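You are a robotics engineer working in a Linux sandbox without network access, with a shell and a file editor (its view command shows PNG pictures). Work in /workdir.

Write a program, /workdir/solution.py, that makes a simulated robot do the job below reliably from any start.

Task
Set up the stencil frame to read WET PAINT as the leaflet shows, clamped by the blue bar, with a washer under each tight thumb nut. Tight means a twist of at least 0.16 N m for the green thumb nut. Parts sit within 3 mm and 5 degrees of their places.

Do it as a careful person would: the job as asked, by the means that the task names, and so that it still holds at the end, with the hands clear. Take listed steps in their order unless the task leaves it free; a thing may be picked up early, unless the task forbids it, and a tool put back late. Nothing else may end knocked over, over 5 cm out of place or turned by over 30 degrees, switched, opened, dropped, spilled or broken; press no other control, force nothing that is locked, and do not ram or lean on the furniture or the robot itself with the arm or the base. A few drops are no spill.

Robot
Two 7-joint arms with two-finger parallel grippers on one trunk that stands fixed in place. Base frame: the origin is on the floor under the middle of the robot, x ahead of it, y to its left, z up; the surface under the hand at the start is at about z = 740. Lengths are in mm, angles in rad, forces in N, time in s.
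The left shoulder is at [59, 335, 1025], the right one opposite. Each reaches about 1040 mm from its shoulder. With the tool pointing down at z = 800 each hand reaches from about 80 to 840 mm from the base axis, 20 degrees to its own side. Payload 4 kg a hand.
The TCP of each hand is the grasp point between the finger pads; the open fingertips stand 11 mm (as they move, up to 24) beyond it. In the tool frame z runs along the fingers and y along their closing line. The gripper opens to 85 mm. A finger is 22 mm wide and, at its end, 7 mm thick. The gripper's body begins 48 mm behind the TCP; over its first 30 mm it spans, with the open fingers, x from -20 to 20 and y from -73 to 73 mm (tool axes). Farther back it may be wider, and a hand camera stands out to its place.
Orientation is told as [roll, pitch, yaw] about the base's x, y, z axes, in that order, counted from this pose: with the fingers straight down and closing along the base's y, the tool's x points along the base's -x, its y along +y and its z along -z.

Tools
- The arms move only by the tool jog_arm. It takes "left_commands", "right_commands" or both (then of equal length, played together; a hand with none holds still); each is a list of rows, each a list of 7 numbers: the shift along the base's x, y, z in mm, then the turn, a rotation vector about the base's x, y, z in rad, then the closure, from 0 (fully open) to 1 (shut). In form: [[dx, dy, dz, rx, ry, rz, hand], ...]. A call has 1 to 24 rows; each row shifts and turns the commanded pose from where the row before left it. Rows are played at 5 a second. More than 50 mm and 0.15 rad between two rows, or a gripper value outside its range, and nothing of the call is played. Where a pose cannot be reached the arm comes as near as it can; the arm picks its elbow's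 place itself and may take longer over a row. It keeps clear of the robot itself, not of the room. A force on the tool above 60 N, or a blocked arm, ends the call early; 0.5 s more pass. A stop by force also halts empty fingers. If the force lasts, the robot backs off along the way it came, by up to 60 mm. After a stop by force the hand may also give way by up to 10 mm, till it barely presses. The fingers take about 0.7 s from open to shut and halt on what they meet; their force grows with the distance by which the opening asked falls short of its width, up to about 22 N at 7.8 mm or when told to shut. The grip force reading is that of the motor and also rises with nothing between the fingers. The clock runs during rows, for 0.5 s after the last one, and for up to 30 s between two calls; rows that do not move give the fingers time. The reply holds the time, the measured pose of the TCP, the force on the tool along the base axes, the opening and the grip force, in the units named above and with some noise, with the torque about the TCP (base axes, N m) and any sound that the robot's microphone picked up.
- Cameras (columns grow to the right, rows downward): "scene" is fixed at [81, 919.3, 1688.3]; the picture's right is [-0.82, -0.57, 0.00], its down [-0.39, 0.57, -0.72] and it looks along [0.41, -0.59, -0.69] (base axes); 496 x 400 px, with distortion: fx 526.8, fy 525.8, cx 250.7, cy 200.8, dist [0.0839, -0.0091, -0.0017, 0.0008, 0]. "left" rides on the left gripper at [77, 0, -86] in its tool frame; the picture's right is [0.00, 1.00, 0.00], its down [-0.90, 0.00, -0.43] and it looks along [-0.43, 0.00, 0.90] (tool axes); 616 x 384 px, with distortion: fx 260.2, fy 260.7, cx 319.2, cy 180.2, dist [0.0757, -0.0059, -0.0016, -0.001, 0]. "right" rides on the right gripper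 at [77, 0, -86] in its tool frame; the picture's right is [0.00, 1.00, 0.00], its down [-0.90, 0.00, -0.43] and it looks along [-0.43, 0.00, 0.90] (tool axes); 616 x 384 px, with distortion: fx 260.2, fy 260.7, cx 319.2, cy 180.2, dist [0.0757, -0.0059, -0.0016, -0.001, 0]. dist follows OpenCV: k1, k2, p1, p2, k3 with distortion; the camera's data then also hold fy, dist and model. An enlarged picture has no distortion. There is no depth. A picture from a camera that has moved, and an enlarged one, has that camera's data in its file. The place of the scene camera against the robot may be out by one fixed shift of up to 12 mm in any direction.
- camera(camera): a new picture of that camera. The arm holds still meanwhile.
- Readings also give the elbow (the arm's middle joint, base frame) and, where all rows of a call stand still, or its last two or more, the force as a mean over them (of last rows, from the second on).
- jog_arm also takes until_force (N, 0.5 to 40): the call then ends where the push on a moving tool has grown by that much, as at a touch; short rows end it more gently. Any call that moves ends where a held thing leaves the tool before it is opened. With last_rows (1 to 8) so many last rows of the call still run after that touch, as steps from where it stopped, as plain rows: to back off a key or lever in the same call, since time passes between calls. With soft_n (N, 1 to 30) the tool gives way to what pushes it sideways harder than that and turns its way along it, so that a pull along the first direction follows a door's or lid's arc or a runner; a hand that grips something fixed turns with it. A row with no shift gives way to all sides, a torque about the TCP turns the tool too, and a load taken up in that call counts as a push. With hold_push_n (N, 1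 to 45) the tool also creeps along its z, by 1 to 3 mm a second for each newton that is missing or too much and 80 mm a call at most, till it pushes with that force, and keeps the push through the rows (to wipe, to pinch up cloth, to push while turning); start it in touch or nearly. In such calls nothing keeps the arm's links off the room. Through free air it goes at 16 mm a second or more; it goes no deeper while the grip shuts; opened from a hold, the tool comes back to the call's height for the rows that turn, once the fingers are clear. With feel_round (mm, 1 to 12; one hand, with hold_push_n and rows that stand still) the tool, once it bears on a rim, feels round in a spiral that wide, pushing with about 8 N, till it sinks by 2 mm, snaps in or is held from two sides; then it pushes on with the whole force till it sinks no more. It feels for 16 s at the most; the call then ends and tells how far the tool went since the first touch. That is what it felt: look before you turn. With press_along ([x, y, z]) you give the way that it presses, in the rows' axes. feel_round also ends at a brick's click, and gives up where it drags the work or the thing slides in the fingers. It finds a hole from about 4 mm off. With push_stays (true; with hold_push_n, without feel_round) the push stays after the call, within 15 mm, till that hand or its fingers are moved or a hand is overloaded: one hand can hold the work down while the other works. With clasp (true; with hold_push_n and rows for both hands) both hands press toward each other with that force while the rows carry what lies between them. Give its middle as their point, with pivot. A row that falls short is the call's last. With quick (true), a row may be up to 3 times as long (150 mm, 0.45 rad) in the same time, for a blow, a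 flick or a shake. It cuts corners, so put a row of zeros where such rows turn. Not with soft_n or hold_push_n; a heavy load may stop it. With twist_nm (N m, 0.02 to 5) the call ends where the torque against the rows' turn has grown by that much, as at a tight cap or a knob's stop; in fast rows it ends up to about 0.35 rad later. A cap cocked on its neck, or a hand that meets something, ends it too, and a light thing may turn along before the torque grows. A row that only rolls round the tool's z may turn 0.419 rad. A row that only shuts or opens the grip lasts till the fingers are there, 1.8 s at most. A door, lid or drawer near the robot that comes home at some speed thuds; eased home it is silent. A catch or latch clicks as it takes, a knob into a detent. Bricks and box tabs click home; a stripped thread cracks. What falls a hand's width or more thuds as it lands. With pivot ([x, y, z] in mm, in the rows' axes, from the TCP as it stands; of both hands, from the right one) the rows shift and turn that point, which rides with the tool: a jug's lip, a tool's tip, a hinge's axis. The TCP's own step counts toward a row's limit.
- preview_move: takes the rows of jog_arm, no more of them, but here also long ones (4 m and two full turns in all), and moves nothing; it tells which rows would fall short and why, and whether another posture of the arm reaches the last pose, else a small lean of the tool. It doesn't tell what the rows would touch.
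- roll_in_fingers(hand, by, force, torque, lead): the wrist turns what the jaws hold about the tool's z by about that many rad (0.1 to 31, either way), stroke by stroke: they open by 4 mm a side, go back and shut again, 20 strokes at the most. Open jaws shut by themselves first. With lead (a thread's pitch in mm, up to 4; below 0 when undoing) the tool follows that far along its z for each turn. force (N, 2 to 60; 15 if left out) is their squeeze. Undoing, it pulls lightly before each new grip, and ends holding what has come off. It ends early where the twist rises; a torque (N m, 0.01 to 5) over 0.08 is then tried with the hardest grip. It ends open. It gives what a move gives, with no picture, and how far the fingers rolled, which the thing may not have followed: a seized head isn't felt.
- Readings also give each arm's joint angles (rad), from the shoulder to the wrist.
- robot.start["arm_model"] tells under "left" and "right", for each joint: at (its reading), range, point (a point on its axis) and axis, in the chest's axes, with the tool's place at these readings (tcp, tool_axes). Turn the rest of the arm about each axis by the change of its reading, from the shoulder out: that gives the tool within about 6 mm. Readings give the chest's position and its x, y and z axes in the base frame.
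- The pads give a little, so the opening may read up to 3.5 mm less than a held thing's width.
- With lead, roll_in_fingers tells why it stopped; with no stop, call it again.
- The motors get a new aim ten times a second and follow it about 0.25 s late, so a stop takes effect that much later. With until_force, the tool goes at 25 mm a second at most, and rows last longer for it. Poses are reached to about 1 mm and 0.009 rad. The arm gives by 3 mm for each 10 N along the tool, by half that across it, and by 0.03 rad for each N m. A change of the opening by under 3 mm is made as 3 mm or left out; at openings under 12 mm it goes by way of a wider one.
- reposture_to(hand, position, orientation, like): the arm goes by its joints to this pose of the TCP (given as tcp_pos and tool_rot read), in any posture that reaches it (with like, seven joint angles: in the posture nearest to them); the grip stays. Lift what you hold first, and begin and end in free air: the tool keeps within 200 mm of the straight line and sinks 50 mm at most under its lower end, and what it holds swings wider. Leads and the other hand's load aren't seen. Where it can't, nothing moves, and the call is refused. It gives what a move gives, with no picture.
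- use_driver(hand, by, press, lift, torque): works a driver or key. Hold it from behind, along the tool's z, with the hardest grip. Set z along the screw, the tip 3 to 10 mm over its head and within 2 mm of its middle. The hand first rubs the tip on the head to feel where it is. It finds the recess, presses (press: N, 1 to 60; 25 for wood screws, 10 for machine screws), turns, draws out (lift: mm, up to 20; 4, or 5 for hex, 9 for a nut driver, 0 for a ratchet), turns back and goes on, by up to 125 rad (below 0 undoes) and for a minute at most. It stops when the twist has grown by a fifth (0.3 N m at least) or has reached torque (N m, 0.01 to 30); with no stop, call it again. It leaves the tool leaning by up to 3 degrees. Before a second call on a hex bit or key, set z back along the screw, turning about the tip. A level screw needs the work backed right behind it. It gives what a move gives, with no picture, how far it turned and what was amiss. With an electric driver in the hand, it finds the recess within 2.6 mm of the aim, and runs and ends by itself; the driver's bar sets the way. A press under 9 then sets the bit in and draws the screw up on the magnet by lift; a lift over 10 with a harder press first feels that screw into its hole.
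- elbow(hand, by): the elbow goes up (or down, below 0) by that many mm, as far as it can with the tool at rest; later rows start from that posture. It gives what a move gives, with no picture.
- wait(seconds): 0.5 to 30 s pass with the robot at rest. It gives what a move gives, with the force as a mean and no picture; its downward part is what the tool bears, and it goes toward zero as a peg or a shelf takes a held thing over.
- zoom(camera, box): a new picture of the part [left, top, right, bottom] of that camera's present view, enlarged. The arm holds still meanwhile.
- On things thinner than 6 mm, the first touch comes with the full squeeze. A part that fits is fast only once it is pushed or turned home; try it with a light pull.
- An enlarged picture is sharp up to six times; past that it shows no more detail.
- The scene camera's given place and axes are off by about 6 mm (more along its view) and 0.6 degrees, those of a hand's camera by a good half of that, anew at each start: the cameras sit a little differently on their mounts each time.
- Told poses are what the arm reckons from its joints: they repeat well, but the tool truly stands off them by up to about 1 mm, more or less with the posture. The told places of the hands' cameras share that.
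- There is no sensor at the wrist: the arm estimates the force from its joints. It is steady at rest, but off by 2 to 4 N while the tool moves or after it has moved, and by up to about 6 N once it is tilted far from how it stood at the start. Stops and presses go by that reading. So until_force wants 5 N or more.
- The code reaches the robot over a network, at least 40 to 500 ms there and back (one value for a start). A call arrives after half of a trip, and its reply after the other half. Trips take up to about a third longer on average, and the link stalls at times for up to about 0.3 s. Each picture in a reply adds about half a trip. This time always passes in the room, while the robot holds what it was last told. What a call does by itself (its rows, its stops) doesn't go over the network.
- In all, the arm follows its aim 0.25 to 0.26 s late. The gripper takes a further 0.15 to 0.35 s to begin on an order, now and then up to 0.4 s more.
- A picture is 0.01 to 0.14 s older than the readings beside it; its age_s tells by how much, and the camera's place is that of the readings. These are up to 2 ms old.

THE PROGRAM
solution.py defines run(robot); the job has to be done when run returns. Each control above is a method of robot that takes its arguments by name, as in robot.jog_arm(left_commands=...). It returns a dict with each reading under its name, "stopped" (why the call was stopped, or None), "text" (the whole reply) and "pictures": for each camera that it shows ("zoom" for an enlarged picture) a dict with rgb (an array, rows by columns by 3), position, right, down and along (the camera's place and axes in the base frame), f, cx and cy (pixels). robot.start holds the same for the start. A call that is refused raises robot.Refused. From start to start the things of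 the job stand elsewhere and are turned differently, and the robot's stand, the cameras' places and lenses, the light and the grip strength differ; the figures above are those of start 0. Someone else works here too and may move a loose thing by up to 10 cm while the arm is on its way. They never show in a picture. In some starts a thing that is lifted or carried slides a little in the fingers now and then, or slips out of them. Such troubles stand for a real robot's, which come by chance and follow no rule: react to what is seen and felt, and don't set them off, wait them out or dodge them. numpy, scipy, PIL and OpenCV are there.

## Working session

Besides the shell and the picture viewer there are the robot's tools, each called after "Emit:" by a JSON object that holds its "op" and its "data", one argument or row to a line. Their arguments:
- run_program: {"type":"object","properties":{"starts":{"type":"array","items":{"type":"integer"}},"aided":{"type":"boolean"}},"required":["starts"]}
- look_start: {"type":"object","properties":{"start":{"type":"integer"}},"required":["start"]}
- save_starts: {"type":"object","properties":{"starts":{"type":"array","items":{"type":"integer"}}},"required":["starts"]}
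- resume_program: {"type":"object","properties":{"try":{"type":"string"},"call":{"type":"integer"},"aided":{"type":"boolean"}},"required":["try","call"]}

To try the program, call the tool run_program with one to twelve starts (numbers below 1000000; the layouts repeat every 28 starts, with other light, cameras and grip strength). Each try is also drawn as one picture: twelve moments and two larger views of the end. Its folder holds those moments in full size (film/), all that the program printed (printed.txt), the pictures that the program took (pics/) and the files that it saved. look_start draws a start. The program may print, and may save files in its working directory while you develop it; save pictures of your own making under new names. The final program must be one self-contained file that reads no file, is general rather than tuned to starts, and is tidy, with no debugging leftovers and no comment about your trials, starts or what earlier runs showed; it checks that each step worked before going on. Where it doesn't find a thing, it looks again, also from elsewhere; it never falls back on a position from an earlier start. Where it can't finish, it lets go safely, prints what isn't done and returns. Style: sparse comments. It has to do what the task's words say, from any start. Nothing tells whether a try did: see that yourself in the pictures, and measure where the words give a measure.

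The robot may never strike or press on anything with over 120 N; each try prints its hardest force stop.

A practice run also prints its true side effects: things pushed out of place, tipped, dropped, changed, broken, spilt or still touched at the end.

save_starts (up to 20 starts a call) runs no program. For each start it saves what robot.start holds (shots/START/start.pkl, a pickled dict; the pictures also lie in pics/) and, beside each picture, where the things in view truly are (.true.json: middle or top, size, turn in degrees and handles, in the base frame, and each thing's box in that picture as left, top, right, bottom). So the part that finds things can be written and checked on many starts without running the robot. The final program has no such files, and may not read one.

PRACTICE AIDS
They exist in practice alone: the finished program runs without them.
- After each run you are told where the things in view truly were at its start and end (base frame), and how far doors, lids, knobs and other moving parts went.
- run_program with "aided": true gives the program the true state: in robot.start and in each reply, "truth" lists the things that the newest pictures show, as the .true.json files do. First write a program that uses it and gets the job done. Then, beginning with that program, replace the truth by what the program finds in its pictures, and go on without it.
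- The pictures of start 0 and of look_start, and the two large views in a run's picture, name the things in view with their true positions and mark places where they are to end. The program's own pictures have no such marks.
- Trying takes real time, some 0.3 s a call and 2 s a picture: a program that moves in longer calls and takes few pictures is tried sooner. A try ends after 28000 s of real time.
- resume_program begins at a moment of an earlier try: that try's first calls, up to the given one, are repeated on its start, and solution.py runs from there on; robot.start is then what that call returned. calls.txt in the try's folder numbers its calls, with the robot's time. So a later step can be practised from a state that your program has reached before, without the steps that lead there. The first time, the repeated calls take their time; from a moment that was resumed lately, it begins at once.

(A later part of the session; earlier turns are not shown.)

```bash
cd /workdir && cat src/c_view.py src/d_hand.py
```

```text
# ---------------------------------------------------------------- seeing

Fit = namedtuple("Fit", "shape T quality seen mount")


def blocked(eye, points, solids, margin):
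    """Whether the line of sight through each point meets one of the boxes."""
    hit = np.zeros(len(points), bool)
    for T, (low, high) in solids:
        back = inv(T)
        start = apply(back, eye)
        way = apply(back, points) - start + 1e-9
        a, b = (np.array(low) - margin - start) / way, (np.array(high) + margin - start) / way
        hit |= np.maximum(np.minimum(a, b).max(1), 0) < np.maximum(a, b).min(1)
    return hit


class View:
    def __init__(self, picture, hand):
        self.picture, self.tint, self.f = picture, hand.tint, picture["f"]
        self.size = np.array(picture["rgb"].shape[1::-1])
        told = np.eye(4)
        left, _, right = np.linalg.svd(np.array([picture["right"], picture["down"], picture["along"]], float).T)
        told[:3, :3], told[:3, 3] = left @ right, picture["position"]
        self.tool, self.T = told @ inv(CAMERA), told @ hand.mount
        self.fingers = [(self.tool, box) for box in (PALM, *finger_boxes(hand.width))]
        self.margin = 0.9 if hand.calibrated else 6.0
        self.layers = {}

    def project(self, points, T=None):
        local = apply(inv(self.T if T is None else T), points)
        depth = np.maximum(local[..., 2], 1.0)
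        x, y = np.clip(local[..., 0] / depth, -2.5, 2.5), np.clip(local[..., 1] / depth, -2.5, 2.5)
        if "dist" in self.picture:
            k1, k2, p1, p2, k3 = self.picture["dist"]
            r2 = np.minimum(x * x + y * y, 4.0)
            grow = 1 + r2 * (k1 + r2 * (k2 + r2 * k3))
            x, y = (x * grow + 2 * p1 * x * y + p2 * (r2 + 2 * x * x),
                    y * grow + 2 * p2 * x * y + p1 * (r2 + 2 * y * y))
        return np.stack([self.picture["cx"] - 0.5 + self.f * x,
                         self.picture["cy"] - 0.5 + self.picture.get("fy", self.f) * y], -1)

    def shows(self, points, solids=(), border=4):
        pixels = self.project(points)
        shown = ((pixels > border) & (pixels < self.size - 1 - border)).all(1)
        shown &= apply(inv(self.T), points)[:, 2] > 20
        shown[shown] = ~(blocked(self.T[:3, 3], points[shown], self.fingers, self.margin)
                         | blocked(self.T[:3, 3], points[shown], solids, 1.2))
        return shown

    def layer(self, colour):
        """A picture in which the colour stands about one above the bench."""
        if colour not in self.layers:
            rgb = cv2.GaussianBlur((self.picture["rgb"] / self.tint).astype(np.float32), (0, 0), 0.7)
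            total = rgb.sum(2) + 20
            r, g, b = np.moveaxis(rgb / total[..., None], 2, 0)
            around = cv2.GaussianBlur(total, (0, 0), 12)
            light = 2 * total / around
            if colour == "any":
                layer = np.dstack([1.5 * light, 14 * (r - g), 14 * (g - b)])
            elif colour in ("light", "total"):
                layer = light if colour == "light" else total
            elif colour == "dark blue":  # unlike a hue, this and the next don't shift an edge
                layer = (2.5 * (b - r) - 0.35) * light
            elif colour == "lit yellow":
                paint = np.maximum(r + g - 2 * b, 0) * total
                layer = paint / np.maximum(cv2.blur(maximum_filter(paint, 13), (7, 7)), 0.35 * around)
            else:
                layer = np.clip({"yellow": (r + g - 2 * b) / 0.7, "wood": (r - 1.5 * g + 0.5 * b) / 0.08, "blue": (b - r) / 0.22,
                                 "green": (g - np.maximum(r, b)) / 0.13}[colour], 0, 1)
            self.layers[colour] = layer.astype(np.float32)
        return self.layers[colour]

    def sample(self, colour, pixels):
        pixels = pixels.astype(np.float32)
        values = cv2.remap(self.layer(colour), pixels[..., 0], pixels[..., 1], cv2.INTER_LINEAR,
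                           borderMode=cv2.BORDER_REPLICATE)
        return np.atleast_3d(values)

    def plan(self, colour, centre, half, step, solids=()):
        """The layer redrawn from above on the level of centre, and where it is valid."""
        marks = step * np.arange(-half, half + 1)
        points = centre + grid(marks, marks, [0])
        size = (len(marks), len(marks))
        return self.sample(colour, self.project(points).reshape(*size, 2)), self.shows(points, solids).reshape(size)

    def outline(self, edges, T):
        """The edge points that bound the part from this side: places, tangents and outward directions."""
        points, first, second = np.split(edges.rows, 3, axis=1)
        T = T @ edges.lie
        eye = apply(inv(T), self.T[:3, 3])
        one, other = ((unit(eye - points) * normal).sum(1) for normal in (first, second))
        keep = np.where((first * second).sum(1) < -0.9, one > 0.25, (one > 0) != (other > 0))
        keep &= ~blocked(eye, points, [(np.eye(4), box) for box in edges.behind], 0.4)
        turned = unit(np.stack([np.cross(first, second), first + second])[:, keep]) @ T[:3, :3].T
        return apply(T, points[keep]), turned[0], turned[1]

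    def trace(self, edges, T, reach, solids):
        """Look across each expected edge for the real one."""
        points, along, outward = self.outline(edges, T)
        shown = self.shows(points, solids)
        if not shown.any():
            return np.zeros((0, 9)), len(points)
        points, along, outward = points[shown], along[shown], outward[shown]
        pixels = self.project(points)
        normals = unit(self.project(points + 0.2 * along) - pixels)[:, ::-1] * (1, -1)
        normals *= np.sign(((self.project(points + 0.2 * outward) - pixels) * normals).sum(1))[:, None]
        scale = self.f / apply(inv(self.T), points)[:, 2]
        step = np.maximum(reach * scale / 8, 0.5)
        marks = np.arange(-11, 12)
        colour = "dark blue" if edges.colour == "blue" and reach < 3 else edges.colour
        across = self.sample(colour, pixels[:, None] + (step[:, None] * marks)[..., None] * normals[:, None])
        drop = (across[:, :-4] + across[:, 1:-3] - across[:, 3:-1] - across[:, 4:]) / 2
        drop = norm(drop, axis=2) if edges.colour == "any" else edges.sign * drop[..., 0]
        before, peak, after = drop[:, :-2], drop[:, 1:-1], drop[:, 2:]
        appeal = np.where((peak >= before) & (peak >= after), np.tanh(2 * peak), 0) * np.exp(-(marks[3:-3] / 9) ** 2)
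        best = np.arange(len(points)), appeal.argmax(1)
        bend = np.minimum(before[best] - 2 * peak[best] + after[best], -1e-6)
        shift = (best[1] - 8 + np.clip((before[best] - after[best]) / (2 * bend), -0.5, 0.5)) * step
        found = (appeal[best] > 0) & (peak[best] > 0.13)
        return np.c_[apply(inv(T), points), pixels + shift[:, None] * normals, normals, scale, found], len(shown)


def fit(shape, views, T, spread, reaches=(4, 2.5, 1.5, 1.0), solids=(), about=np.eye(4)):
    """Move the shape onto the edges seen. The spread allows for three shifts and three turns in the axes of
    about, which are told in the shape's own; six more are for the camera's mount."""
    spread = np.r_[spread, 0.25]
    x, homes = np.zeros(len(spread)), [view.T for view in views]

    def placed(x):
        return T @ about @ twist(x) @ inv(about), twist(x[6:]) if len(x) > 7 else np.eye(4)

    def misses(x):
        at, mount = placed(x)
        gaps = [(view.project(apply(at, rows[:, :3]), home @ mount) - rows[:, 3:5]) * rows[:, 5:7]
                for view, home, rows in zip(views, homes, traced)]
        return np.vstack(gaps).sum(1) + x[-1]  # blur makes a part look a little fatter or thinner

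    for reach in reaches:
        at, mount = placed(x)
        traced, expected = [], 0
        for view, home in zip(views, homes):
            view.T = home @ mount
            traces = [view.trace(edges, at, reach, solids) for edges in shape.edges]
            view.T = home
            traced.append(np.vstack([rows for rows, _ in traces]))
            expected += sum(count for _, count in traces)
        scale, found = np.vstack(traced)[:, 7:].T
        if found.sum() < 8:
            return Fit(shape, T, 0.0, 0.0, np.eye(4))
        noise = np.maximum(0.4, 0.12 * scale)
        slope = np.array([misses(x + 1e-3 * way) for way in np.diag(spread)]).T
        miss = misses(x)
        slope, change = (slope - miss[:, None]) / 1e-3, np.zeros(len(x))
        for width in (1.0, 0.5, 0.3, 0.2, 0.2):
            left = (miss + slope @ change) / np.maximum(2 * noise, width * reach * scale)
            weight = found / noise ** 2 / (1 + left ** 2) ** 2 * min(1.0, 100 * len(views) / found.sum())
            change = -np.linalg.solve(slope.T @ (weight[:, None] * slope) + np.eye(len(x)),
                                      slope.T @ (weight * miss) + x / spread)
        x += change * spread
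    close = (found > 0) & (abs(misses(x)) < np.maximum(1.0, 0.5 * scale))
    at, mount = placed(x)
    return Fit(shape, at, close.mean(), len(close) / expected, mount)


def search(shape, view, centre, radius, step, yaws, solids=()):
    """Try the shape lying flat at each place and yaw near centre; returns the best poses with their scores."""
    level = np.array(centre, float) + shape.level * UP
    eye, outlines = view.T[:3, 3], []

    def flat(points):
        return (eye + (points - eye) * (level[2] - eye[2]) / (points[:, 2:] - eye[2]) - level)[:, :2]

    for yaw, edges in product(yaws, shape.edges):
        points, along, outward = view.outline(edges, pose(centre, yaw))
        normals = unit(flat(points + 0.2 * along) - flat(points))[:, ::-1] * (1, -1)
        normals *= edges.sign * np.sign(((flat(points + 0.2 * outward) - flat(points)) * normals).sum(1))[:, None]
        ways = np.round(bearing(normals.T) * 8 / PI).astype(int) % 16
        outlines.append((edges.colour, np.round(flat(points) / step).astype(int), ways))
    span = int(radius / step)
    rim = min(max(abs(cells).max(initial=0) for _, cells, _ in outlines), 150)
    strength = {}
    for colour in {edges.colour for edges in shape.edges}:
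        plan, valid = view.plan(colour, level, span + rim, step, solids)
        dx, dy = np.gradient(np.atleast_3d(cv2.GaussianBlur(plan, (0, 0), 0.8)), axis=(0, 1))
        for way in range(16):
            drop = -4 * (dx * np.cos(way * PI / 8) + dy * np.sin(way * PI / 8))
            drop *= (drop ** 2 / (16 * (dx ** 2 + dy ** 2) + 1e-6)) ** 2
            drop = norm(drop, axis=2) if colour == "any" else drop[..., 0]
            strength[colour, way] = (np.tanh(1.5 * drop) * valid).astype(np.float32)
    scores = np.zeros((len(yaws), 2 * span + 1, 2 * span + 1), np.float32)
    for k, score in enumerate(scores):
        groups = outlines[k * len(shape.edges):(k + 1) * len(shape.edges)]
        for colour, cells, ways in groups:
            for (i, j), way in zip(np.clip(cells, -rim, rim) + rim, ways):
                score += strength[colour, way][i:i + 2 * span + 1, j:j + 2 * span + 1]
        score /= max(1, sum(len(ways) for _, _, ways in groups))
    best, top = scores.argmax(0), scores.max(0)
    peaks = sorted(zip(*np.nonzero((top == maximum_filter(top, int(30 / step))) & (top > 0.15))), key=lambda c: -top[c])
    return [(top[i, j], pose(centre + step * np.array([i - span, j - span, 0]), yaws[best[i, j]])) for i, j in peaks[:6]]


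class Chart:
    """One wide view redrawn as a map of the bench."""
    XS, YS = np.arange(160, 940, 4.0), np.arange(-640, 720, 4.0)

    def __init__(self, view, frame):
        points = grid(self.XS, self.YS, [BENCH])
        self.view, self.pixels = view, view.project(points).reshape(len(self.XS), -1, 2)
        self.shown = view.shows(points).reshape(len(self.XS), -1)
        on_frame = blocked(view.T[:3, 3], points, [(frame, ((-206, -46, 0), (206, 46, FRAME_TOP)))], 5)
        total, yellow = self.colour("total"), self.colour("yellow")
        level = np.median(total[self.shown & (self.XS < 720)[:, None] & (abs(self.YS) < 500)])
        pale = (total > 1.35 * level) | ((total > 0.9 * level) & (self.colour("wood") > 0.25))
        white = self.shown & ~on_frame.reshape(self.shown.shape) & pale & (yellow < 0.25) & (self.XS > 650)[:, None]
        white = cv2.morphologyEx(white.astype(np.uint8), cv2.MORPH_OPEN, np.ones((2, 2), np.uint8))
        count, labels, stats, _ = cv2.connectedComponentsWithStats(white, connectivity=4)
        self.paper, self.front = np.zeros(white.shape, bool), np.full(len(self.YS), np.inf)
        for k in range(1, count):
            if stats[k, cv2.CC_STAT_AREA] > 200 and stats[k, [cv2.CC_STAT_TOP, cv2.CC_STAT_HEIGHT]].sum() > len(self.XS) - 30:
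                hull = cv2.convexHull(cv2.findNonZero((labels == k).astype(np.uint8)))
                sheet = cv2.fillConvexPoly(np.zeros_like(white), hull, 1) > 0
                first = np.where(sheet.any(0), sheet.argmax(0), len(self.XS) - 1)
                foot = (first < first.min() + 6) & sheet.any(0) & self.shown[first - 2, np.arange(len(first))]
                self.front = np.minimum(self.front, np.where(foot, self.XS[first], np.inf))
                self.paper |= sheet

    def colour(self, name):
        return self.view.sample(name, self.pixels)[..., 0]

    def patches(self, colour, size, solids):
        """The middles of patches of the colour that don't belong to the solids."""
        mask = (self.colour(colour) > 0.6) & self.shown & ~self.paper
        i, j = np.nonzero(mask)
        mask[i, j] = ~blocked(self.view.T[:3, 3], np.c_[self.XS[i], self.YS[j], np.full(len(i), BENCH)], solids, 4)
        heat = cv2.GaussianBlur(mask.astype(np.float32), (0, 0), size / 12)
        peaks = np.argwhere((heat == maximum_filter(heat, size // 4)) & (heat > 0.4))
        return [np.array([self.XS[i], self.YS[j], BENCH]) for i, j in peaks]


class Leaflets:
    """The leaflets as slopes that rise from the near edge of the paper."""
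    HEIGHT, RUN = 268.0, 0.5

    def __init__(self, charts):
        fronts = np.sort([chart.front for chart in charts] + [np.full(len(Chart.YS), np.inf)], axis=0)
        self.front = grey_opening(np.where(fronts[1] < fronts[0] + 20, fronts[1], fronts[0]), 25)
        solid = (Chart.XS[:, None] >= self.front).astype(np.uint8)
        outside, inside = (cv2.distanceTransform(mask, cv2.DIST_L2, 5) for mask in (1 - solid, solid))
        self.gaps = np.minimum(4 * (outside - inside) - 2, 500)

    def gap(self, points):
        height = points[:, 2] - BENCH
        i = np.clip((points[:, 0] - self.RUN * height - Chart.XS[0]) / 4 + 0.5, 0, len(Chart.XS) - 1).astype(int)
        j = np.clip((points[:, 1] - Chart.YS[0]) / 4 + 0.5, 0, len(Chart.YS) - 1).astype(int)
        return np.maximum(0.9 * self.gaps[i, j], height - self.HEIGHT).min()


def read_letter(view, T, solids=()):
    """The letter cut out of a stencil, or None where it can't be told."""
    us, vs = np.arange(-15, 15, 0.5), np.arange(-27, 9, 0.5)
    points = apply(T, grid(us, vs, [1]))
    shown = view.shows(points, [(T, LIP), *solids]).reshape(len(us), -1)
    if shown.mean() < 0.55:
        return None
    yellow = view.sample("yellow", view.project(points).reshape(len(us), -1, 2))[..., 0][shown]
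    cut = 1 - yellow / max(np.percentile(yellow, 75), 0.3)
    if (cut > 0.35).mean() < 0.02:
        return " "
    likeness = {}
    for letter in set(TEXT) - {" "}:
        drawn = np.zeros(shown.shape, np.uint8)
        for stroke in STROKES[letter]:
            cv2.polylines(drawn, [np.round((np.array(stroke) + (15, 27)) * 2).astype(np.int32)[:, ::-1].copy()], False, 255, 7)
        likeness[letter] = np.corrcoef(cv2.GaussianBlur(drawn, (0, 0), 1.5)[shown], cut)[0, 1]
    second, first = sorted(likeness, key=likeness.get)[-2:]
    return first if likeness[first] > 0.6 and likeness[first] > likeness[second] + 0.05 else None


# ---------------------------------------------------------------- arms

class Hand:
    def __init__(self, robot, name):
        self.robot, self.name = robot, name
        self.side = 1 if name == "left" else -1
        self.mount, self.tint, self.calibrated = np.eye(4), np.ones(3), False
        self.frame = self.view = None  # the stencil frame's pose as this hand reckons it, and its last picture
        self.part = self.grip = self.held_width = None
        self.opening, self.bias = 0.0, np.zeros(3)  # bias: the tool's place by the camera's data, less its told place
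        self.read(robot.start)
        joints = np.array(robot.start["arm_model"][name]["point"])
        self.shoulder = joints[1] + robot.start["chest position"]
        self.forearm = norm(joints[5] - joints[3])
        self.span = norm(joints[3] - joints[1]) + self.forearm
        self.wrist = norm(joints[5] - robot.start["arm_model"][name]["tcp"])

    def read(self, reply):
        self.T = np.eye(4)
        self.T[:3, :3] = Rotation.from_euler("xyz", reply[self.name + "_tool_rot"]).as_matrix()
        self.T[:3, 3] = reply[self.name + "_tcp_pos"] + self.bias
        self.T = self.T @ DOWN
        self.width = reply[self.name + "_gripper_width"]
        self.force = norm(reply[self.name + "_contact_force"])
        bend, spin = reply[self.name + "_joint angles"][5:]
        self.flipped, self.roll = bend < -0.8, PI - spin
        log_read(self, reply)
        return reply["stopped"]

    def angles(self, T):
        """Yaw, on the branch that the wrist can take; lean; and how far the wrist is rolled from its stop."""
        yaw, lean = yaw_and_lean(T @ DOWN)
        heading = bearing(apply(T, (0, 0, -self.wrist)) - self.shoulder)
        roll = self.side * (yaw - heading) % (2 * PI)
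        if T is self.T:
            roll += 2 * PI * np.round((self.roll - roll) / (2 * PI))
        return heading + self.side * roll, lean, roll

    def reaches(self, T, spare=14.0):
        """Whether the arm takes the pose with its elbow up, and without a low wrist over the neighbouring jobs."""
        wrist = apply(T, (0, 0, -self.wrist))
        way, stretch = wrist - self.shoulder, norm(wrist - self.shoulder)
        strays = wrist[2] < BENCH + 280 and abs(wrist[1] - self.frame[1, 3]) > 430
        if strays or not 280 < stretch < self.span - spare:
            return False
        upper = self.span - self.forearm
        dip = np.arccos((self.forearm ** 2 + stretch ** 2 - upper ** 2) / (2 * self.forearm * stretch))
        forearm = pose(yaw=bearing(way)) @ pose(lean=(0, dip - np.arcsin(way[2] / stretch), 0))
        _, sideways, upward = apply(inv(forearm), T[:3, 2])  # a wrist that goes through straight may flip over
        return upward < 0.25 * abs(sideways) - 0.05 and 0.3 < self.angles(T)[2] < 2 * PI - 0.45

    def upright(self, place, roll, lean=(0, 0, 0)):
        return tool(place, bearing(np.array(place) - self.shoulder) + self.side * roll, lean)

    def path(self, start, goal, step=40.0, turn=0.14):
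        (yaw0, lean0, _), (yaw1, lean1, _) = self.angles(start), self.angles(goal)
        shift = goal[:3, 3] - start[:3, 3]
        count = int(max(norm(shift) / step, np.hypot(yaw1 - yaw0, norm(lean0) + norm(lean1)) / turn
                        if abs(yaw1 - yaw0) > turn else np.hypot(yaw1 - yaw0, norm(lean1 - lean0)) / turn)) + 1
        way = []
        for s in np.linspace(0, 1, count + 1):
            yaw, first, last = yaw0 + s * (yaw1 - yaw0), lean0, lean1
            if self.part:  # the lean turns along, which keeps the part level
                first, last = apply(pose(yaw=yaw - yaw0), lean0), apply(pose(yaw=yaw - yaw1), lean1)
            way.append(tool(start[:3, 3] + s * shift, yaw, first + s * (last - first)))
        return way

    def load(self):
        """Points on the outside of the held part, in the tool frame."""
        boxes = self.part.shape.boxes if self.part else []
        return np.vstack([np.zeros((0, 3))] + [apply(self.grip, box_points(box)) for box in boxes])

    def slipped(self):
        return self.width < 0.5 * self.held_width

    def jog(self, steps, **options):
        """Play steps of six numbers; True if they ended at a touch that was asked for."""
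        rows = [[*map(float, step), float(1 - self.opening / 85)] for step in steps]
        for first in range(0, len(rows), 24):
            stop = self.read(self.robot.jog_arm(**{self.name + "_commands": rows[first:first + 24]}, **options))
            log_jog(self, stop)
            if self.part:
                self.part.T = self.T @ self.grip
                if self.slipped():
                    raise Trouble("the %s has left the fingers" % self.part.name)
            if stop and "as much as was asked" in stop:
                return True
            if stop and "left the tool" not in stop:
                raise Trouble(stop)
            if stop:
                break
        return False

    def move(self, goal, step=40.0, turn=0.14, **options):
        for _ in range(3):
            way = self.path(self.T, goal, step, turn)
            steps = [np.r_[b[:3, 3] - a[:3, 3], untwist(b @ inv(a))[3:]] for a, b in zip(way, way[1:])]
            if self.jog(steps + [np.zeros(6)], **options):
                return True
            miss = untwist(inv(goal) @ self.T)
            if norm(miss[:3]) < 4 and norm(miss[3:]) < 0.03:
                return False
            if self.force > 14:
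                self.rise(15)
                raise Trouble("the %s hand has met something" % self.name)
        raise Trouble("the %s arm can't reach the pose" % self.name)

    def settle(self, goal, points=((0, 0, 0),), within=0.4, tries=14):
        """Work against the joints' dead band till the given tool points stand where the goal has them."""
        for _ in range(tries):
            miss = apply(goal, points) - apply(self.T, points)
            if norm(miss[:, :2], axis=1).max() < within and abs(miss[:, 2]).max() < 3 * within:
                return
            turn = untwist(goal @ inv(self.T))[3:]
            lever = apply(self.T, points).mean(0) - self.T[:3, 3]
            gain = 0.55 if abs(miss).max() < 2.5 else 0.85
            count = int(max(norm(turn) / 0.1, abs(miss).max() / 20)) + 1
            self.jog([gain / count * np.r_[miss.mean(0) - np.cross(turn, lever), turn]] * count)
            if self.force > 14:
                raise Trouble("the %s hand has met something" % self.name)
            within *= 1.07

    def rise(self, by):
        self.jog([np.r_[0, 0, by / 3, 0, 0, 0]] * 3)

    def home(self):
        return self.upright((330, 430 * self.side, 1040), PI / 2)

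    def unwind(self):
        """Go home by the joints, into a posture like the first one."""
        self.rise(90)
        self.read(self.robot.reposture_to(hand=self.name, position=self.home()[:3, 3].tolist(),
                                          orientation=[0.0, 0.0, float(yaw_of(self.home() @ DOWN))],
                                          like=[*map(float, self.robot.start[self.name + "_joint angles"][:6]), PI / 2]))

    def open(self, width):
        self.part, self.opening = None, width
        self.jog([np.zeros(6)])

    def let_go(self):
        """Lower what is held till it touches something, and open."""
        self.part = None
        self.jog([np.r_[0, 0, -12.0, 0, 0, 0]] * 24, until_force=7)
        self.open(45.0)

    def look(self):
        self.view = View(self.robot.camera(camera=self.name)["pictures"][self.name], self)
        self.bias = self.bias + 0.6 * (self.view.tool - self.T)[:3, 3]
        self.T = self.view.tool
        return self.view

    def zoom(self, middle, radius):
        """Enlarge the part of the last view round this point."""
        pixels, size = self.view.project(middle + radius * grid([-1, 1], [-1, 1], [0])), self.view.size
        half = size / 2 * np.clip((np.ptp(pixels, axis=0) / size).max(), 1 / 6, 1)
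        centre = np.clip(self.view.project(middle), half, size - half)
        box = [int(round(v)) for v in np.r_[centre - half, centre + half]]
        return View(self.robot.zoom(camera=self.name, box=box)["pictures"]["zoom"], self)
```

```bash
cd /workdir && cat src/e_bench.py
```

```text
# ---------------------------------------------------------------- knowing the bench

CRUISE = BENCH + STUD_TOP + 9
ALL_YAWS = np.radians(np.arange(0, 360, 5.0))
NEEDED = [*TEXT, "bar", "washer", "washer", "nut", "nut"]


class Part:
    def __init__(self, shape, T, key=None, rest=None):
        self.shape, self.T, self.rest = shape, T, rest
        self.family = shape.name.split()[0]
        self.key = self.family if key is None else key
        self.name = name_of(self.key)
        self.kind = "bare washer" if shape is WASHER and rest is None else shape.name
        self.tipped = self.key == "nut" and shape is not NUT
        self.seat = None  # its pose in the frame, once it is there

    def solids(self):
        own = [(self.T, box) for box in self.shape.boxes]
        return own if self.rest is None or self.seat is not None else own + [(self.rest, box) for box in REST.boxes]

    def fallen(self):
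        """Whether it lies on top of something else."""
        return self.rest is None and (self.T[2, 3] > BENCH + 3 or tilt_of(self.T) > 0.06)


def name_of(key):
    return key if len(key) > 1 else "%s stencil" % (key.strip() or "blank")


def freedom(shape, fallen):
    """The spread of a fit for a loose part."""
    if shape is BAR:
        return [8, 4, 6, 0.05, 0.04, 0.03] if fallen else [8, 3, 0.4, 0.004, 0.002, 0.03]
    return [*([4, 4, 6, 0.12, 0.12] if fallen else [3, 3, 0.4, 0.004, 0.004]), 0.001 if shape.round else 0.08]


def fit_lying(starts, view, frame, solids, reaches):
    """The best fit among shapes that lie flat on the bench or, failing that, have fallen onto something."""
    def trial(shape, T, height):
        sight = view.T[:3, 3] - T[:3, 3]
        found = fit(shape, [view], shifted(T, sight * height / sight[2]), freedom(shape, height),
                    (7, 5, *reaches) if height else reaches, solids)
        in_frame = box_gap(apply(found.T, box_points(shape.boxes[0])), frame, ((-203, -43, -20), (203, 43, 6))).min() < 0
        return found._replace(quality=0.0) if in_frame or found.T[2, 3] < BENCH - 3 else found

    flat = max((trial(*start, 0) for start in starts), key=lambda found: found.quality)
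    if flat.quality >= 0.8 or flat.shape is REST:
        return flat
    fallen = max((trial(*start, height) for start, height in product(starts, (6, 14, 26))),
                 key=lambda found: found.quality - tilt_of(found.T) / 2)
    return fallen if fallen.quality > max(flat.quality + 0.1, 0.7) else flat


class Bench:
    """Where the frame, the parts and the leaflets are, and how the hands get about among them."""

    def __init__(self, robot):
        self.robot = robot
        self.hands = [Hand(robot, "left"), Hand(robot, "right")]
        self.parts, self.lost, self.charts, self.leaflets = [], [], [], None

    def other(self, hand):
        return self.hands[hand is self.hands[0]]

    def solids(self, but=None):
        return [solid for part in self.parts if part is not but for solid in part.solids()]

    def seated_solids(self, *shapes):
        return [solid for shape in shapes or (STENCIL, BAR, WASHER, NUT) for part in self.seated(shape) for solid in part.solids()]

    def obstacles(self, but=None):
        return self.solids(but) + [(self.hands[0].frame, box) for box in FRAME.boxes]

    def loose(self, key):
        return [part for part in self.parts if part.key == key and part.seat is None]

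    def seated(self, shape):
        return [part for part in self.parts if part.shape is shape and part.seat is not None]

    def lose(self, part):
        """Strike a part off till it has been seen again."""
        part.seat = None
        self.parts.remove(part)
        self.lost.append(part)

    # -------- getting about

    def headroom(self, hand, T):
        """The gap between the leaflets and the hand with its load."""
        points = np.vstack([hand_points(hand.opening), hand.load()])
        return self.leaflets.gap(apply(T, points)) if self.leaflets else np.inf

    def park(self, hand):
        if apart(hand.T, hand.home()) > 20:
            self.fly(hand, hand.home())

    def travel(self, hand, goal):
        self.park(self.other(hand))
        self.fly(hand, goal)

    def fly(self, hand, goal):
        """Go to the goal; the wrist rolls only while the hand isn't leaning steeply."""
        if hand.flipped:
            log("UNWIND")
            hand.unwind()
        for T in (hand.T, goal) if abs(hand.angles(goal)[2] - hand.angles(hand.T)[2]) > 0.6 else ():
            if lean_of(T) > 0.61:
                self.cross(hand, tool(T[:3, 3] + 70 * UP, yaw_of(T @ DOWN)))
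        self.cross(hand, goal)

    def cross(self, hand, goal):
        """Go above everything on the bench, backing off from the leaflets where the straight way is tight."""
        points = np.vstack([finger_points(max(hand.opening, hand.width)), hand.load()])
        long_load = bool(hand.part and hand.part.shape is BAR)
        lifts = [max(0, CRUISE + 12 * long_load - apply(T, points)[:, 2].min()) for T in (hand.T, goal)]
        if lifts[0] > 2:
            hand.move(raised(hand.T, lifts[0]), step=20)
        stops = [raised(goal, lifts[1])]
        gaps = [self.headroom(hand, T) for T in hand.path(hand.T, stops[0])]
        if min(gaps) < min(20, gaps[0] - 1, gaps[-1] - 1):
            limit = self.leaflets.front.min() - 115
            stops = [shifted(T, (min(0, limit - T[0, 3]), 0, 0)) for T in (hand.T, stops[0])] + stops
        for stop in stops + [goal]:
            if offset(stop, hand.T) > 3:
                hand.move(stop, *((25, 0.08) if long_load else ()))

    def vantage(self, place, aim, hands=None, spin=None, across=(0, 0, 0), room=20):
        """A hand, and a pose for it that has the place at the given point of its tool frame.
        Given across, the line of sight is to be oblique, and square to that direction."""
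        options, body = [], hand_points(0)
        leans = [(0, 0), *product((0.2, 0.4, 0.6), (0, -0.8, 0.8))]
        for hand, roll, (lean, veer) in product(hands or self.hands, np.arange(0.5, 5.8, 0.2), leans):
            axis = apply(pose(yaw=bearing(place - hand.shoulder) + veer), (0, -1, 0))
            T = hand.upright(place, roll, lean * axis) @ pose(-np.array(aim))
            headroom = self.leaflets.gap(apply(T, body))
            if headroom > room and hand.reaches(T, 25) and hand.reaches(raised(T, 50), 20):
                cost = 4 * lean + abs(veer) + apart(T, hand.T) / 150 + abs(roll - (hand.roll if spin is None else spin))
                sight = (T @ CAMERA)[:3, 3] - place
                cost += max(0, 30 - headroom) / 5 + abs(sight @ across) / 3 + max(0, 52 - abs(np.cross(sight, across)[2])) / 4
                options.append((cost, hand, T))
        if not options:
            raise Trouble("no pose reaches that place")
        return min(options, key=lambda option: option[0])[1:]

    # -------- the frame

    def frame_edges(self, with_pins=True):
        filled = [round(part.seat[0, 3] / PITCH) + 4 for part in self.seated(STENCIL)]
        return frame_shape([slot for slot in range(len(TEXT)) if slot not in filled], with_pins)

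    def frame_moved(self, hand, T):
        """Take up a new measure of the frame for both hands and for all that sits in it."""
        shift = T @ inv(hand.frame)
        for each in self.hands:
            each.frame = pose((*apply(shift, each.frame[:3, 3])[:2], BENCH), yaw_of(shift @ each.frame))
        for part in self.parts:
            if part.seat is not None:
                part.T = T @ part.seat

    def see_frame(self, hand, views, load=(), lengthwise=True):
        """The frame's pose in close views of it; without lengthwise, its place along its length is kept."""
        shape, solids, best = self.frame_edges(), self.seated_solids() + list(load), None
        below = pose(apply(inv(hand.frame), hand.T[:3, 3]) * (1, 0, 0))
        for shift in (0, -4, 4) if lengthwise else (0,):
            found = fit(shape, views, hand.frame @ pose((shift, 0, 0)), [3 if lengthwise else 0.01, 3, 0.6, 0.005, 0.005, 0.015],
                        (5, 3, 2, 1.2, 1), solids, below)
            if best is None or found.quality > best.quality + 0.03:
                best = found
        note("frame", hand, views, [(shape, best)], solids, inv(hand.frame) @ best.T)
        if best.quality < 0.6:
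            raise FrameLost("the frame isn't where it was")
        self.frame_moved(hand, best.T)
        return best.T

    def find_frame(self, hand):
        """Search for the frame from one high place after another."""
        shape = self.frame_edges(with_pins=False)
        known = next((each.frame for each in (hand, self.other(hand)) if each.frame is not None), None)
        places = [(440, 100 * hand.side), (560, 100 * hand.side), (440, 330 * hand.side), (440, -80 * hand.side), (330, 0)]
        yaws = np.radians(np.arange(0, 360, 2.0))
        if known is not None:
            places.insert(0, (min(known[0, 3] - 70, 540), hand.side * max(hand.side * known[1, 3], -110)))
            yaws = yaw_of(known) + np.radians(np.arange(-60, 60, 2.0))
        hand.opening = 0.0
        for x, y in places:
            self.travel(hand, hand.upright((x, y, 1010), 0.5))
            view = hand.look()
            if not hand.calibrated:
                colour = np.median(view.picture["rgb"][:200, 100:520].reshape(-1, 3), axis=0)
                hand.tint = view.tint = colour / colour.mean()
            for _, T in search(shape, view, (x + 80, y, BENCH), 330, 4.0, yaws)[:2]:
                found = fit(shape, [view], T, [8, 8, 0.5 if hand.calibrated else 6, 0.005, 0.005, 0.03], (10, 7, 4, 2.5, 2))
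                note("find frame", hand, [view], [(shape, found)], (), found.T)
                if found.quality > 0.75 and found.seen > 0.3:
                    return found.T
        raise Trouble("the stencil frame is nowhere to be seen")

    def calibrate(self, hand):
        """Find how the camera sits on the hand, from views of the frame with the wrist rolled."""
        frame = self.find_frame(hand)
        spots = apply(frame, [(u, 0, 0) for u in (-150, 150)])
        spot = spots[norm(spots - hand.shoulder, axis=1).argmin()]
        views = [hand.view]
        for roll in (0.6, 2.2, 3.8, 5.4):
            self.travel(hand, hand.upright((*spot[:2], 890), roll))
            views.append(hand.look())
        frame[2, 3] = BENCH
        found = fit(FRAME, views, frame, [8, 8, 0.3, 0.005, 0.005, 0.03, 5, 5, 5, 0.01, 0.01, 0.01],
                    (14, 10, 7, 4, 2.5, 1.5, 1, 1))
        note("calibrate", hand, views, [(FRAME, found)], (), found.mount)
        if found.quality < 0.75:
            raise Trouble("the %s camera can't be checked against the frame" % hand.name)
        hand.mount, hand.calibrated = found.mount, True
        hand.frame = pose((*found.T[:2, 3], BENCH), yaw_of(found.T))

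    # -------- the parts

    def examine(self, hand, shape, place, radius, solids, yaws=ALL_YAWS):
        """The part of this shape near the place in the hand's last view, or None. A nut may lie in any way,
        a rest stands for the washer on it, and a stencil whose letter can't be read comes with a question mark."""
        def best_of(shape, view, place, radius, step, yaws):
            options = search(shape, view, place, radius, step, [0.0] if shape.round else yaws, solids)
            return [(shape, T) for score, T in options[:1] if score > 0.25]

        view, starts = hand.view, best_of(shape, hand.view, place, radius, 1.5, yaws)
        if not starts:
            return None
        place, yaw = starts[0][1][:3, 3], yaw_of(starts[0][1])
        if shape is not STENCIL or norm(view.T[:3, 3] - place) > 240:
            view = hand.zoom(place + 8 * UP, 55 if shape is STENCIL else 35)
        if shape is REST:
            starts = best_of(REST, view, place, 5, 0.8, yaw + grid([0, PI / 2], ALL_YAWS[:5] / 2 - 0.09).sum(1)) or starts
        elif shape is NUT:
            starts = [start for each in NUTS for start in best_of(each, view, place, 14, 1.0, ALL_YAWS[::3])] or starts
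        found = fit_lying(starts, view, hand.frame, solids, (4, 2.5, 1.5, 1))
        note("examine", hand, [view], [(found.shape, found)], solids, found.T)
        if found.quality < (0.75 if shape is WASHER else 0.6) or found.seen < 0.45:
            return None
        if shape is STENCIL:
            return Part(shape, found.T, read_letter(view, found.T, solids) or "?")
        on_top = search(WASHER, view, found.T[:3, 3] + 16 * UP, 9, 0.5, [yaw_of(found.T)]) if shape is REST else []
        for _, T in on_top[:1]:
            washer = fit(WASHER, [view], T, [2, 2, 0.4, 0.004, 0.004, 0.001], (1.5, 1, 0.7))
            if washer.quality > 0.75:
                return Part(WASHER, washer.T, rest=found.T)
        return Part(found.shape, found.T)

    def examine_bar(self, hand, place, radius):
        view = hand.view
        for _, T in search(BAR, view, place, radius, 4.0, np.radians(np.arange(0, 180, 1.5)))[:1]:
            for _, T in search(BAR, view, T[:3, 3], 30, 2.0, yaw_of(T) + np.radians(np.arange(-2, 2.1, 0.5)))[:1]:
                found = fit_lying([(BAR, T)], view, hand.frame, (), (8, 5, 3, 2))
                note("bar", None, [view], [(BAR, found)], (), found.T)
                ends = apply(found.T, [(u, 0, 12) for u in (-178, -214, 178, 214)])
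                shown = view.shows(ends).reshape(2, 2).all(1)
                blue = view.sample("blue", view.project(ends)[None]).reshape(2, 2)[shown]
                if found.quality > 0.76 and found.seen > 0.6 and shown.any() and (blue[:, 0] > blue[:, 1] + 0.3).all():
                    return Part(BAR, found.T)
        return None

    def in_range(self, place):
        """Whether the place is on this job's part of the bench."""
        off = place - self.hands[0].frame[:3, 3]
        return norm(off) < 560 and off[0] > -350

    def missing(self):
        keys = [part.key for part in self.parts]
        return [key for key in set(NEEDED) if keys.count(key) < NEEDED.count(key)]

    def record(self, part):
        letters = [key for key in self.missing() if len(key) == 1]
        if part.shape is STENCIL and (part.key == "?" or part.fallen()) and len(letters) == 1:
            part = Part(STENCIL, part.T, letters[0])
        on_stud = any(box_gap(part.T[:3, 3], self.hands[0].frame, stud) < 1 for stud in FRAME.boxes[2:])
        if part.key != "?" and not on_stud:
            self.parts = [known for known in self.parts if known.seat is not None or known.family != part.family
                          or apart(known.T, part.T) > 20] + [part]

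    def scan(self, hand, sought=None):
        """Take a wide view and record the parts in it that aren't known yet."""
        chart = Chart(hand.look(), hand.frame)
        for shape, colour, size in ((STENCIL, "yellow", 36), (REST, "wood", 28), (NUT, "green", 24)):
            for place in chart.patches(colour, size, self.solids()):
                if self.in_range(place) and not any(box_gap(place + 2 * UP, *solid) < 5 for solid in self.solids()):
                    part = self.examine(hand, shape, place, 30, self.seated_solids(shape))
                    if part:
                        self.record(part)
        if sought == "washer":
            round_ones = [part.solids()[0] for part in self.parts if part.key in ("washer", "nut")]
            for _, T in search(WASHER, hand.view, np.r_[hand.T[:2, 3], BENCH], 260, 1.5, [0.0], round_ones):
                wanted = sought in self.missing() and self.in_range(T[:3, 3])
                part = wanted and self.examine(hand, WASHER, T[:3, 3], 3, round_ones)
                if part:
                    self.record(part)
        if "bar" in self.missing():
            part = self.examine_bar(hand, np.r_[hand.T[:2, 3], BENCH], 300)
            if part:
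                self.record(part)
        return chart

    def survey(self, hand, aside=0.0, sought=None):
        """Scan the hand's side of the bench, and map the leaflets."""
        far, near = (560, -0.3), (380, 0.0)
        for (x, lean), y in ((far, 380), (near, 380), (near, 100), (far, 100)) if hand.side > 0 else ((far, -230), (near, -230)):
            self.travel(hand, hand.upright((x - abs(aside) / 2, y + aside, 1030), 0.4 + abs(aside) / 200, (0, lean, 0)))
            self.charts.append(self.scan(hand, sought))
            self.leaflets = Leaflets(self.charts)

    def hunt(self, key, last=None):
        """Look for a part, first round the pose in which it last was, then all over the bench."""
        self.parts = [part for part in self.parts if part.shape is not REST]
        for spin in (None, 1.0, 4.2) if last is not None else ():
            height, across = (270, last[:3, 0]) if key == "bar" else (200, np.zeros(3))
            hand, T = self.vantage(np.r_[last[:2, 3], BENCH], (15, 0, height), spin=spin, across=across)
            hand.opening = 0.0
            self.travel(hand, T)
            self.scan(hand, key)
            if key not in self.missing():
                return
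        for aside, hand in product((80, -80), self.hands):
            self.survey(hand, aside, key)
            if key not in self.missing():
                return
        raise Trouble("the %s is nowhere to be seen" % name_of(key))
```

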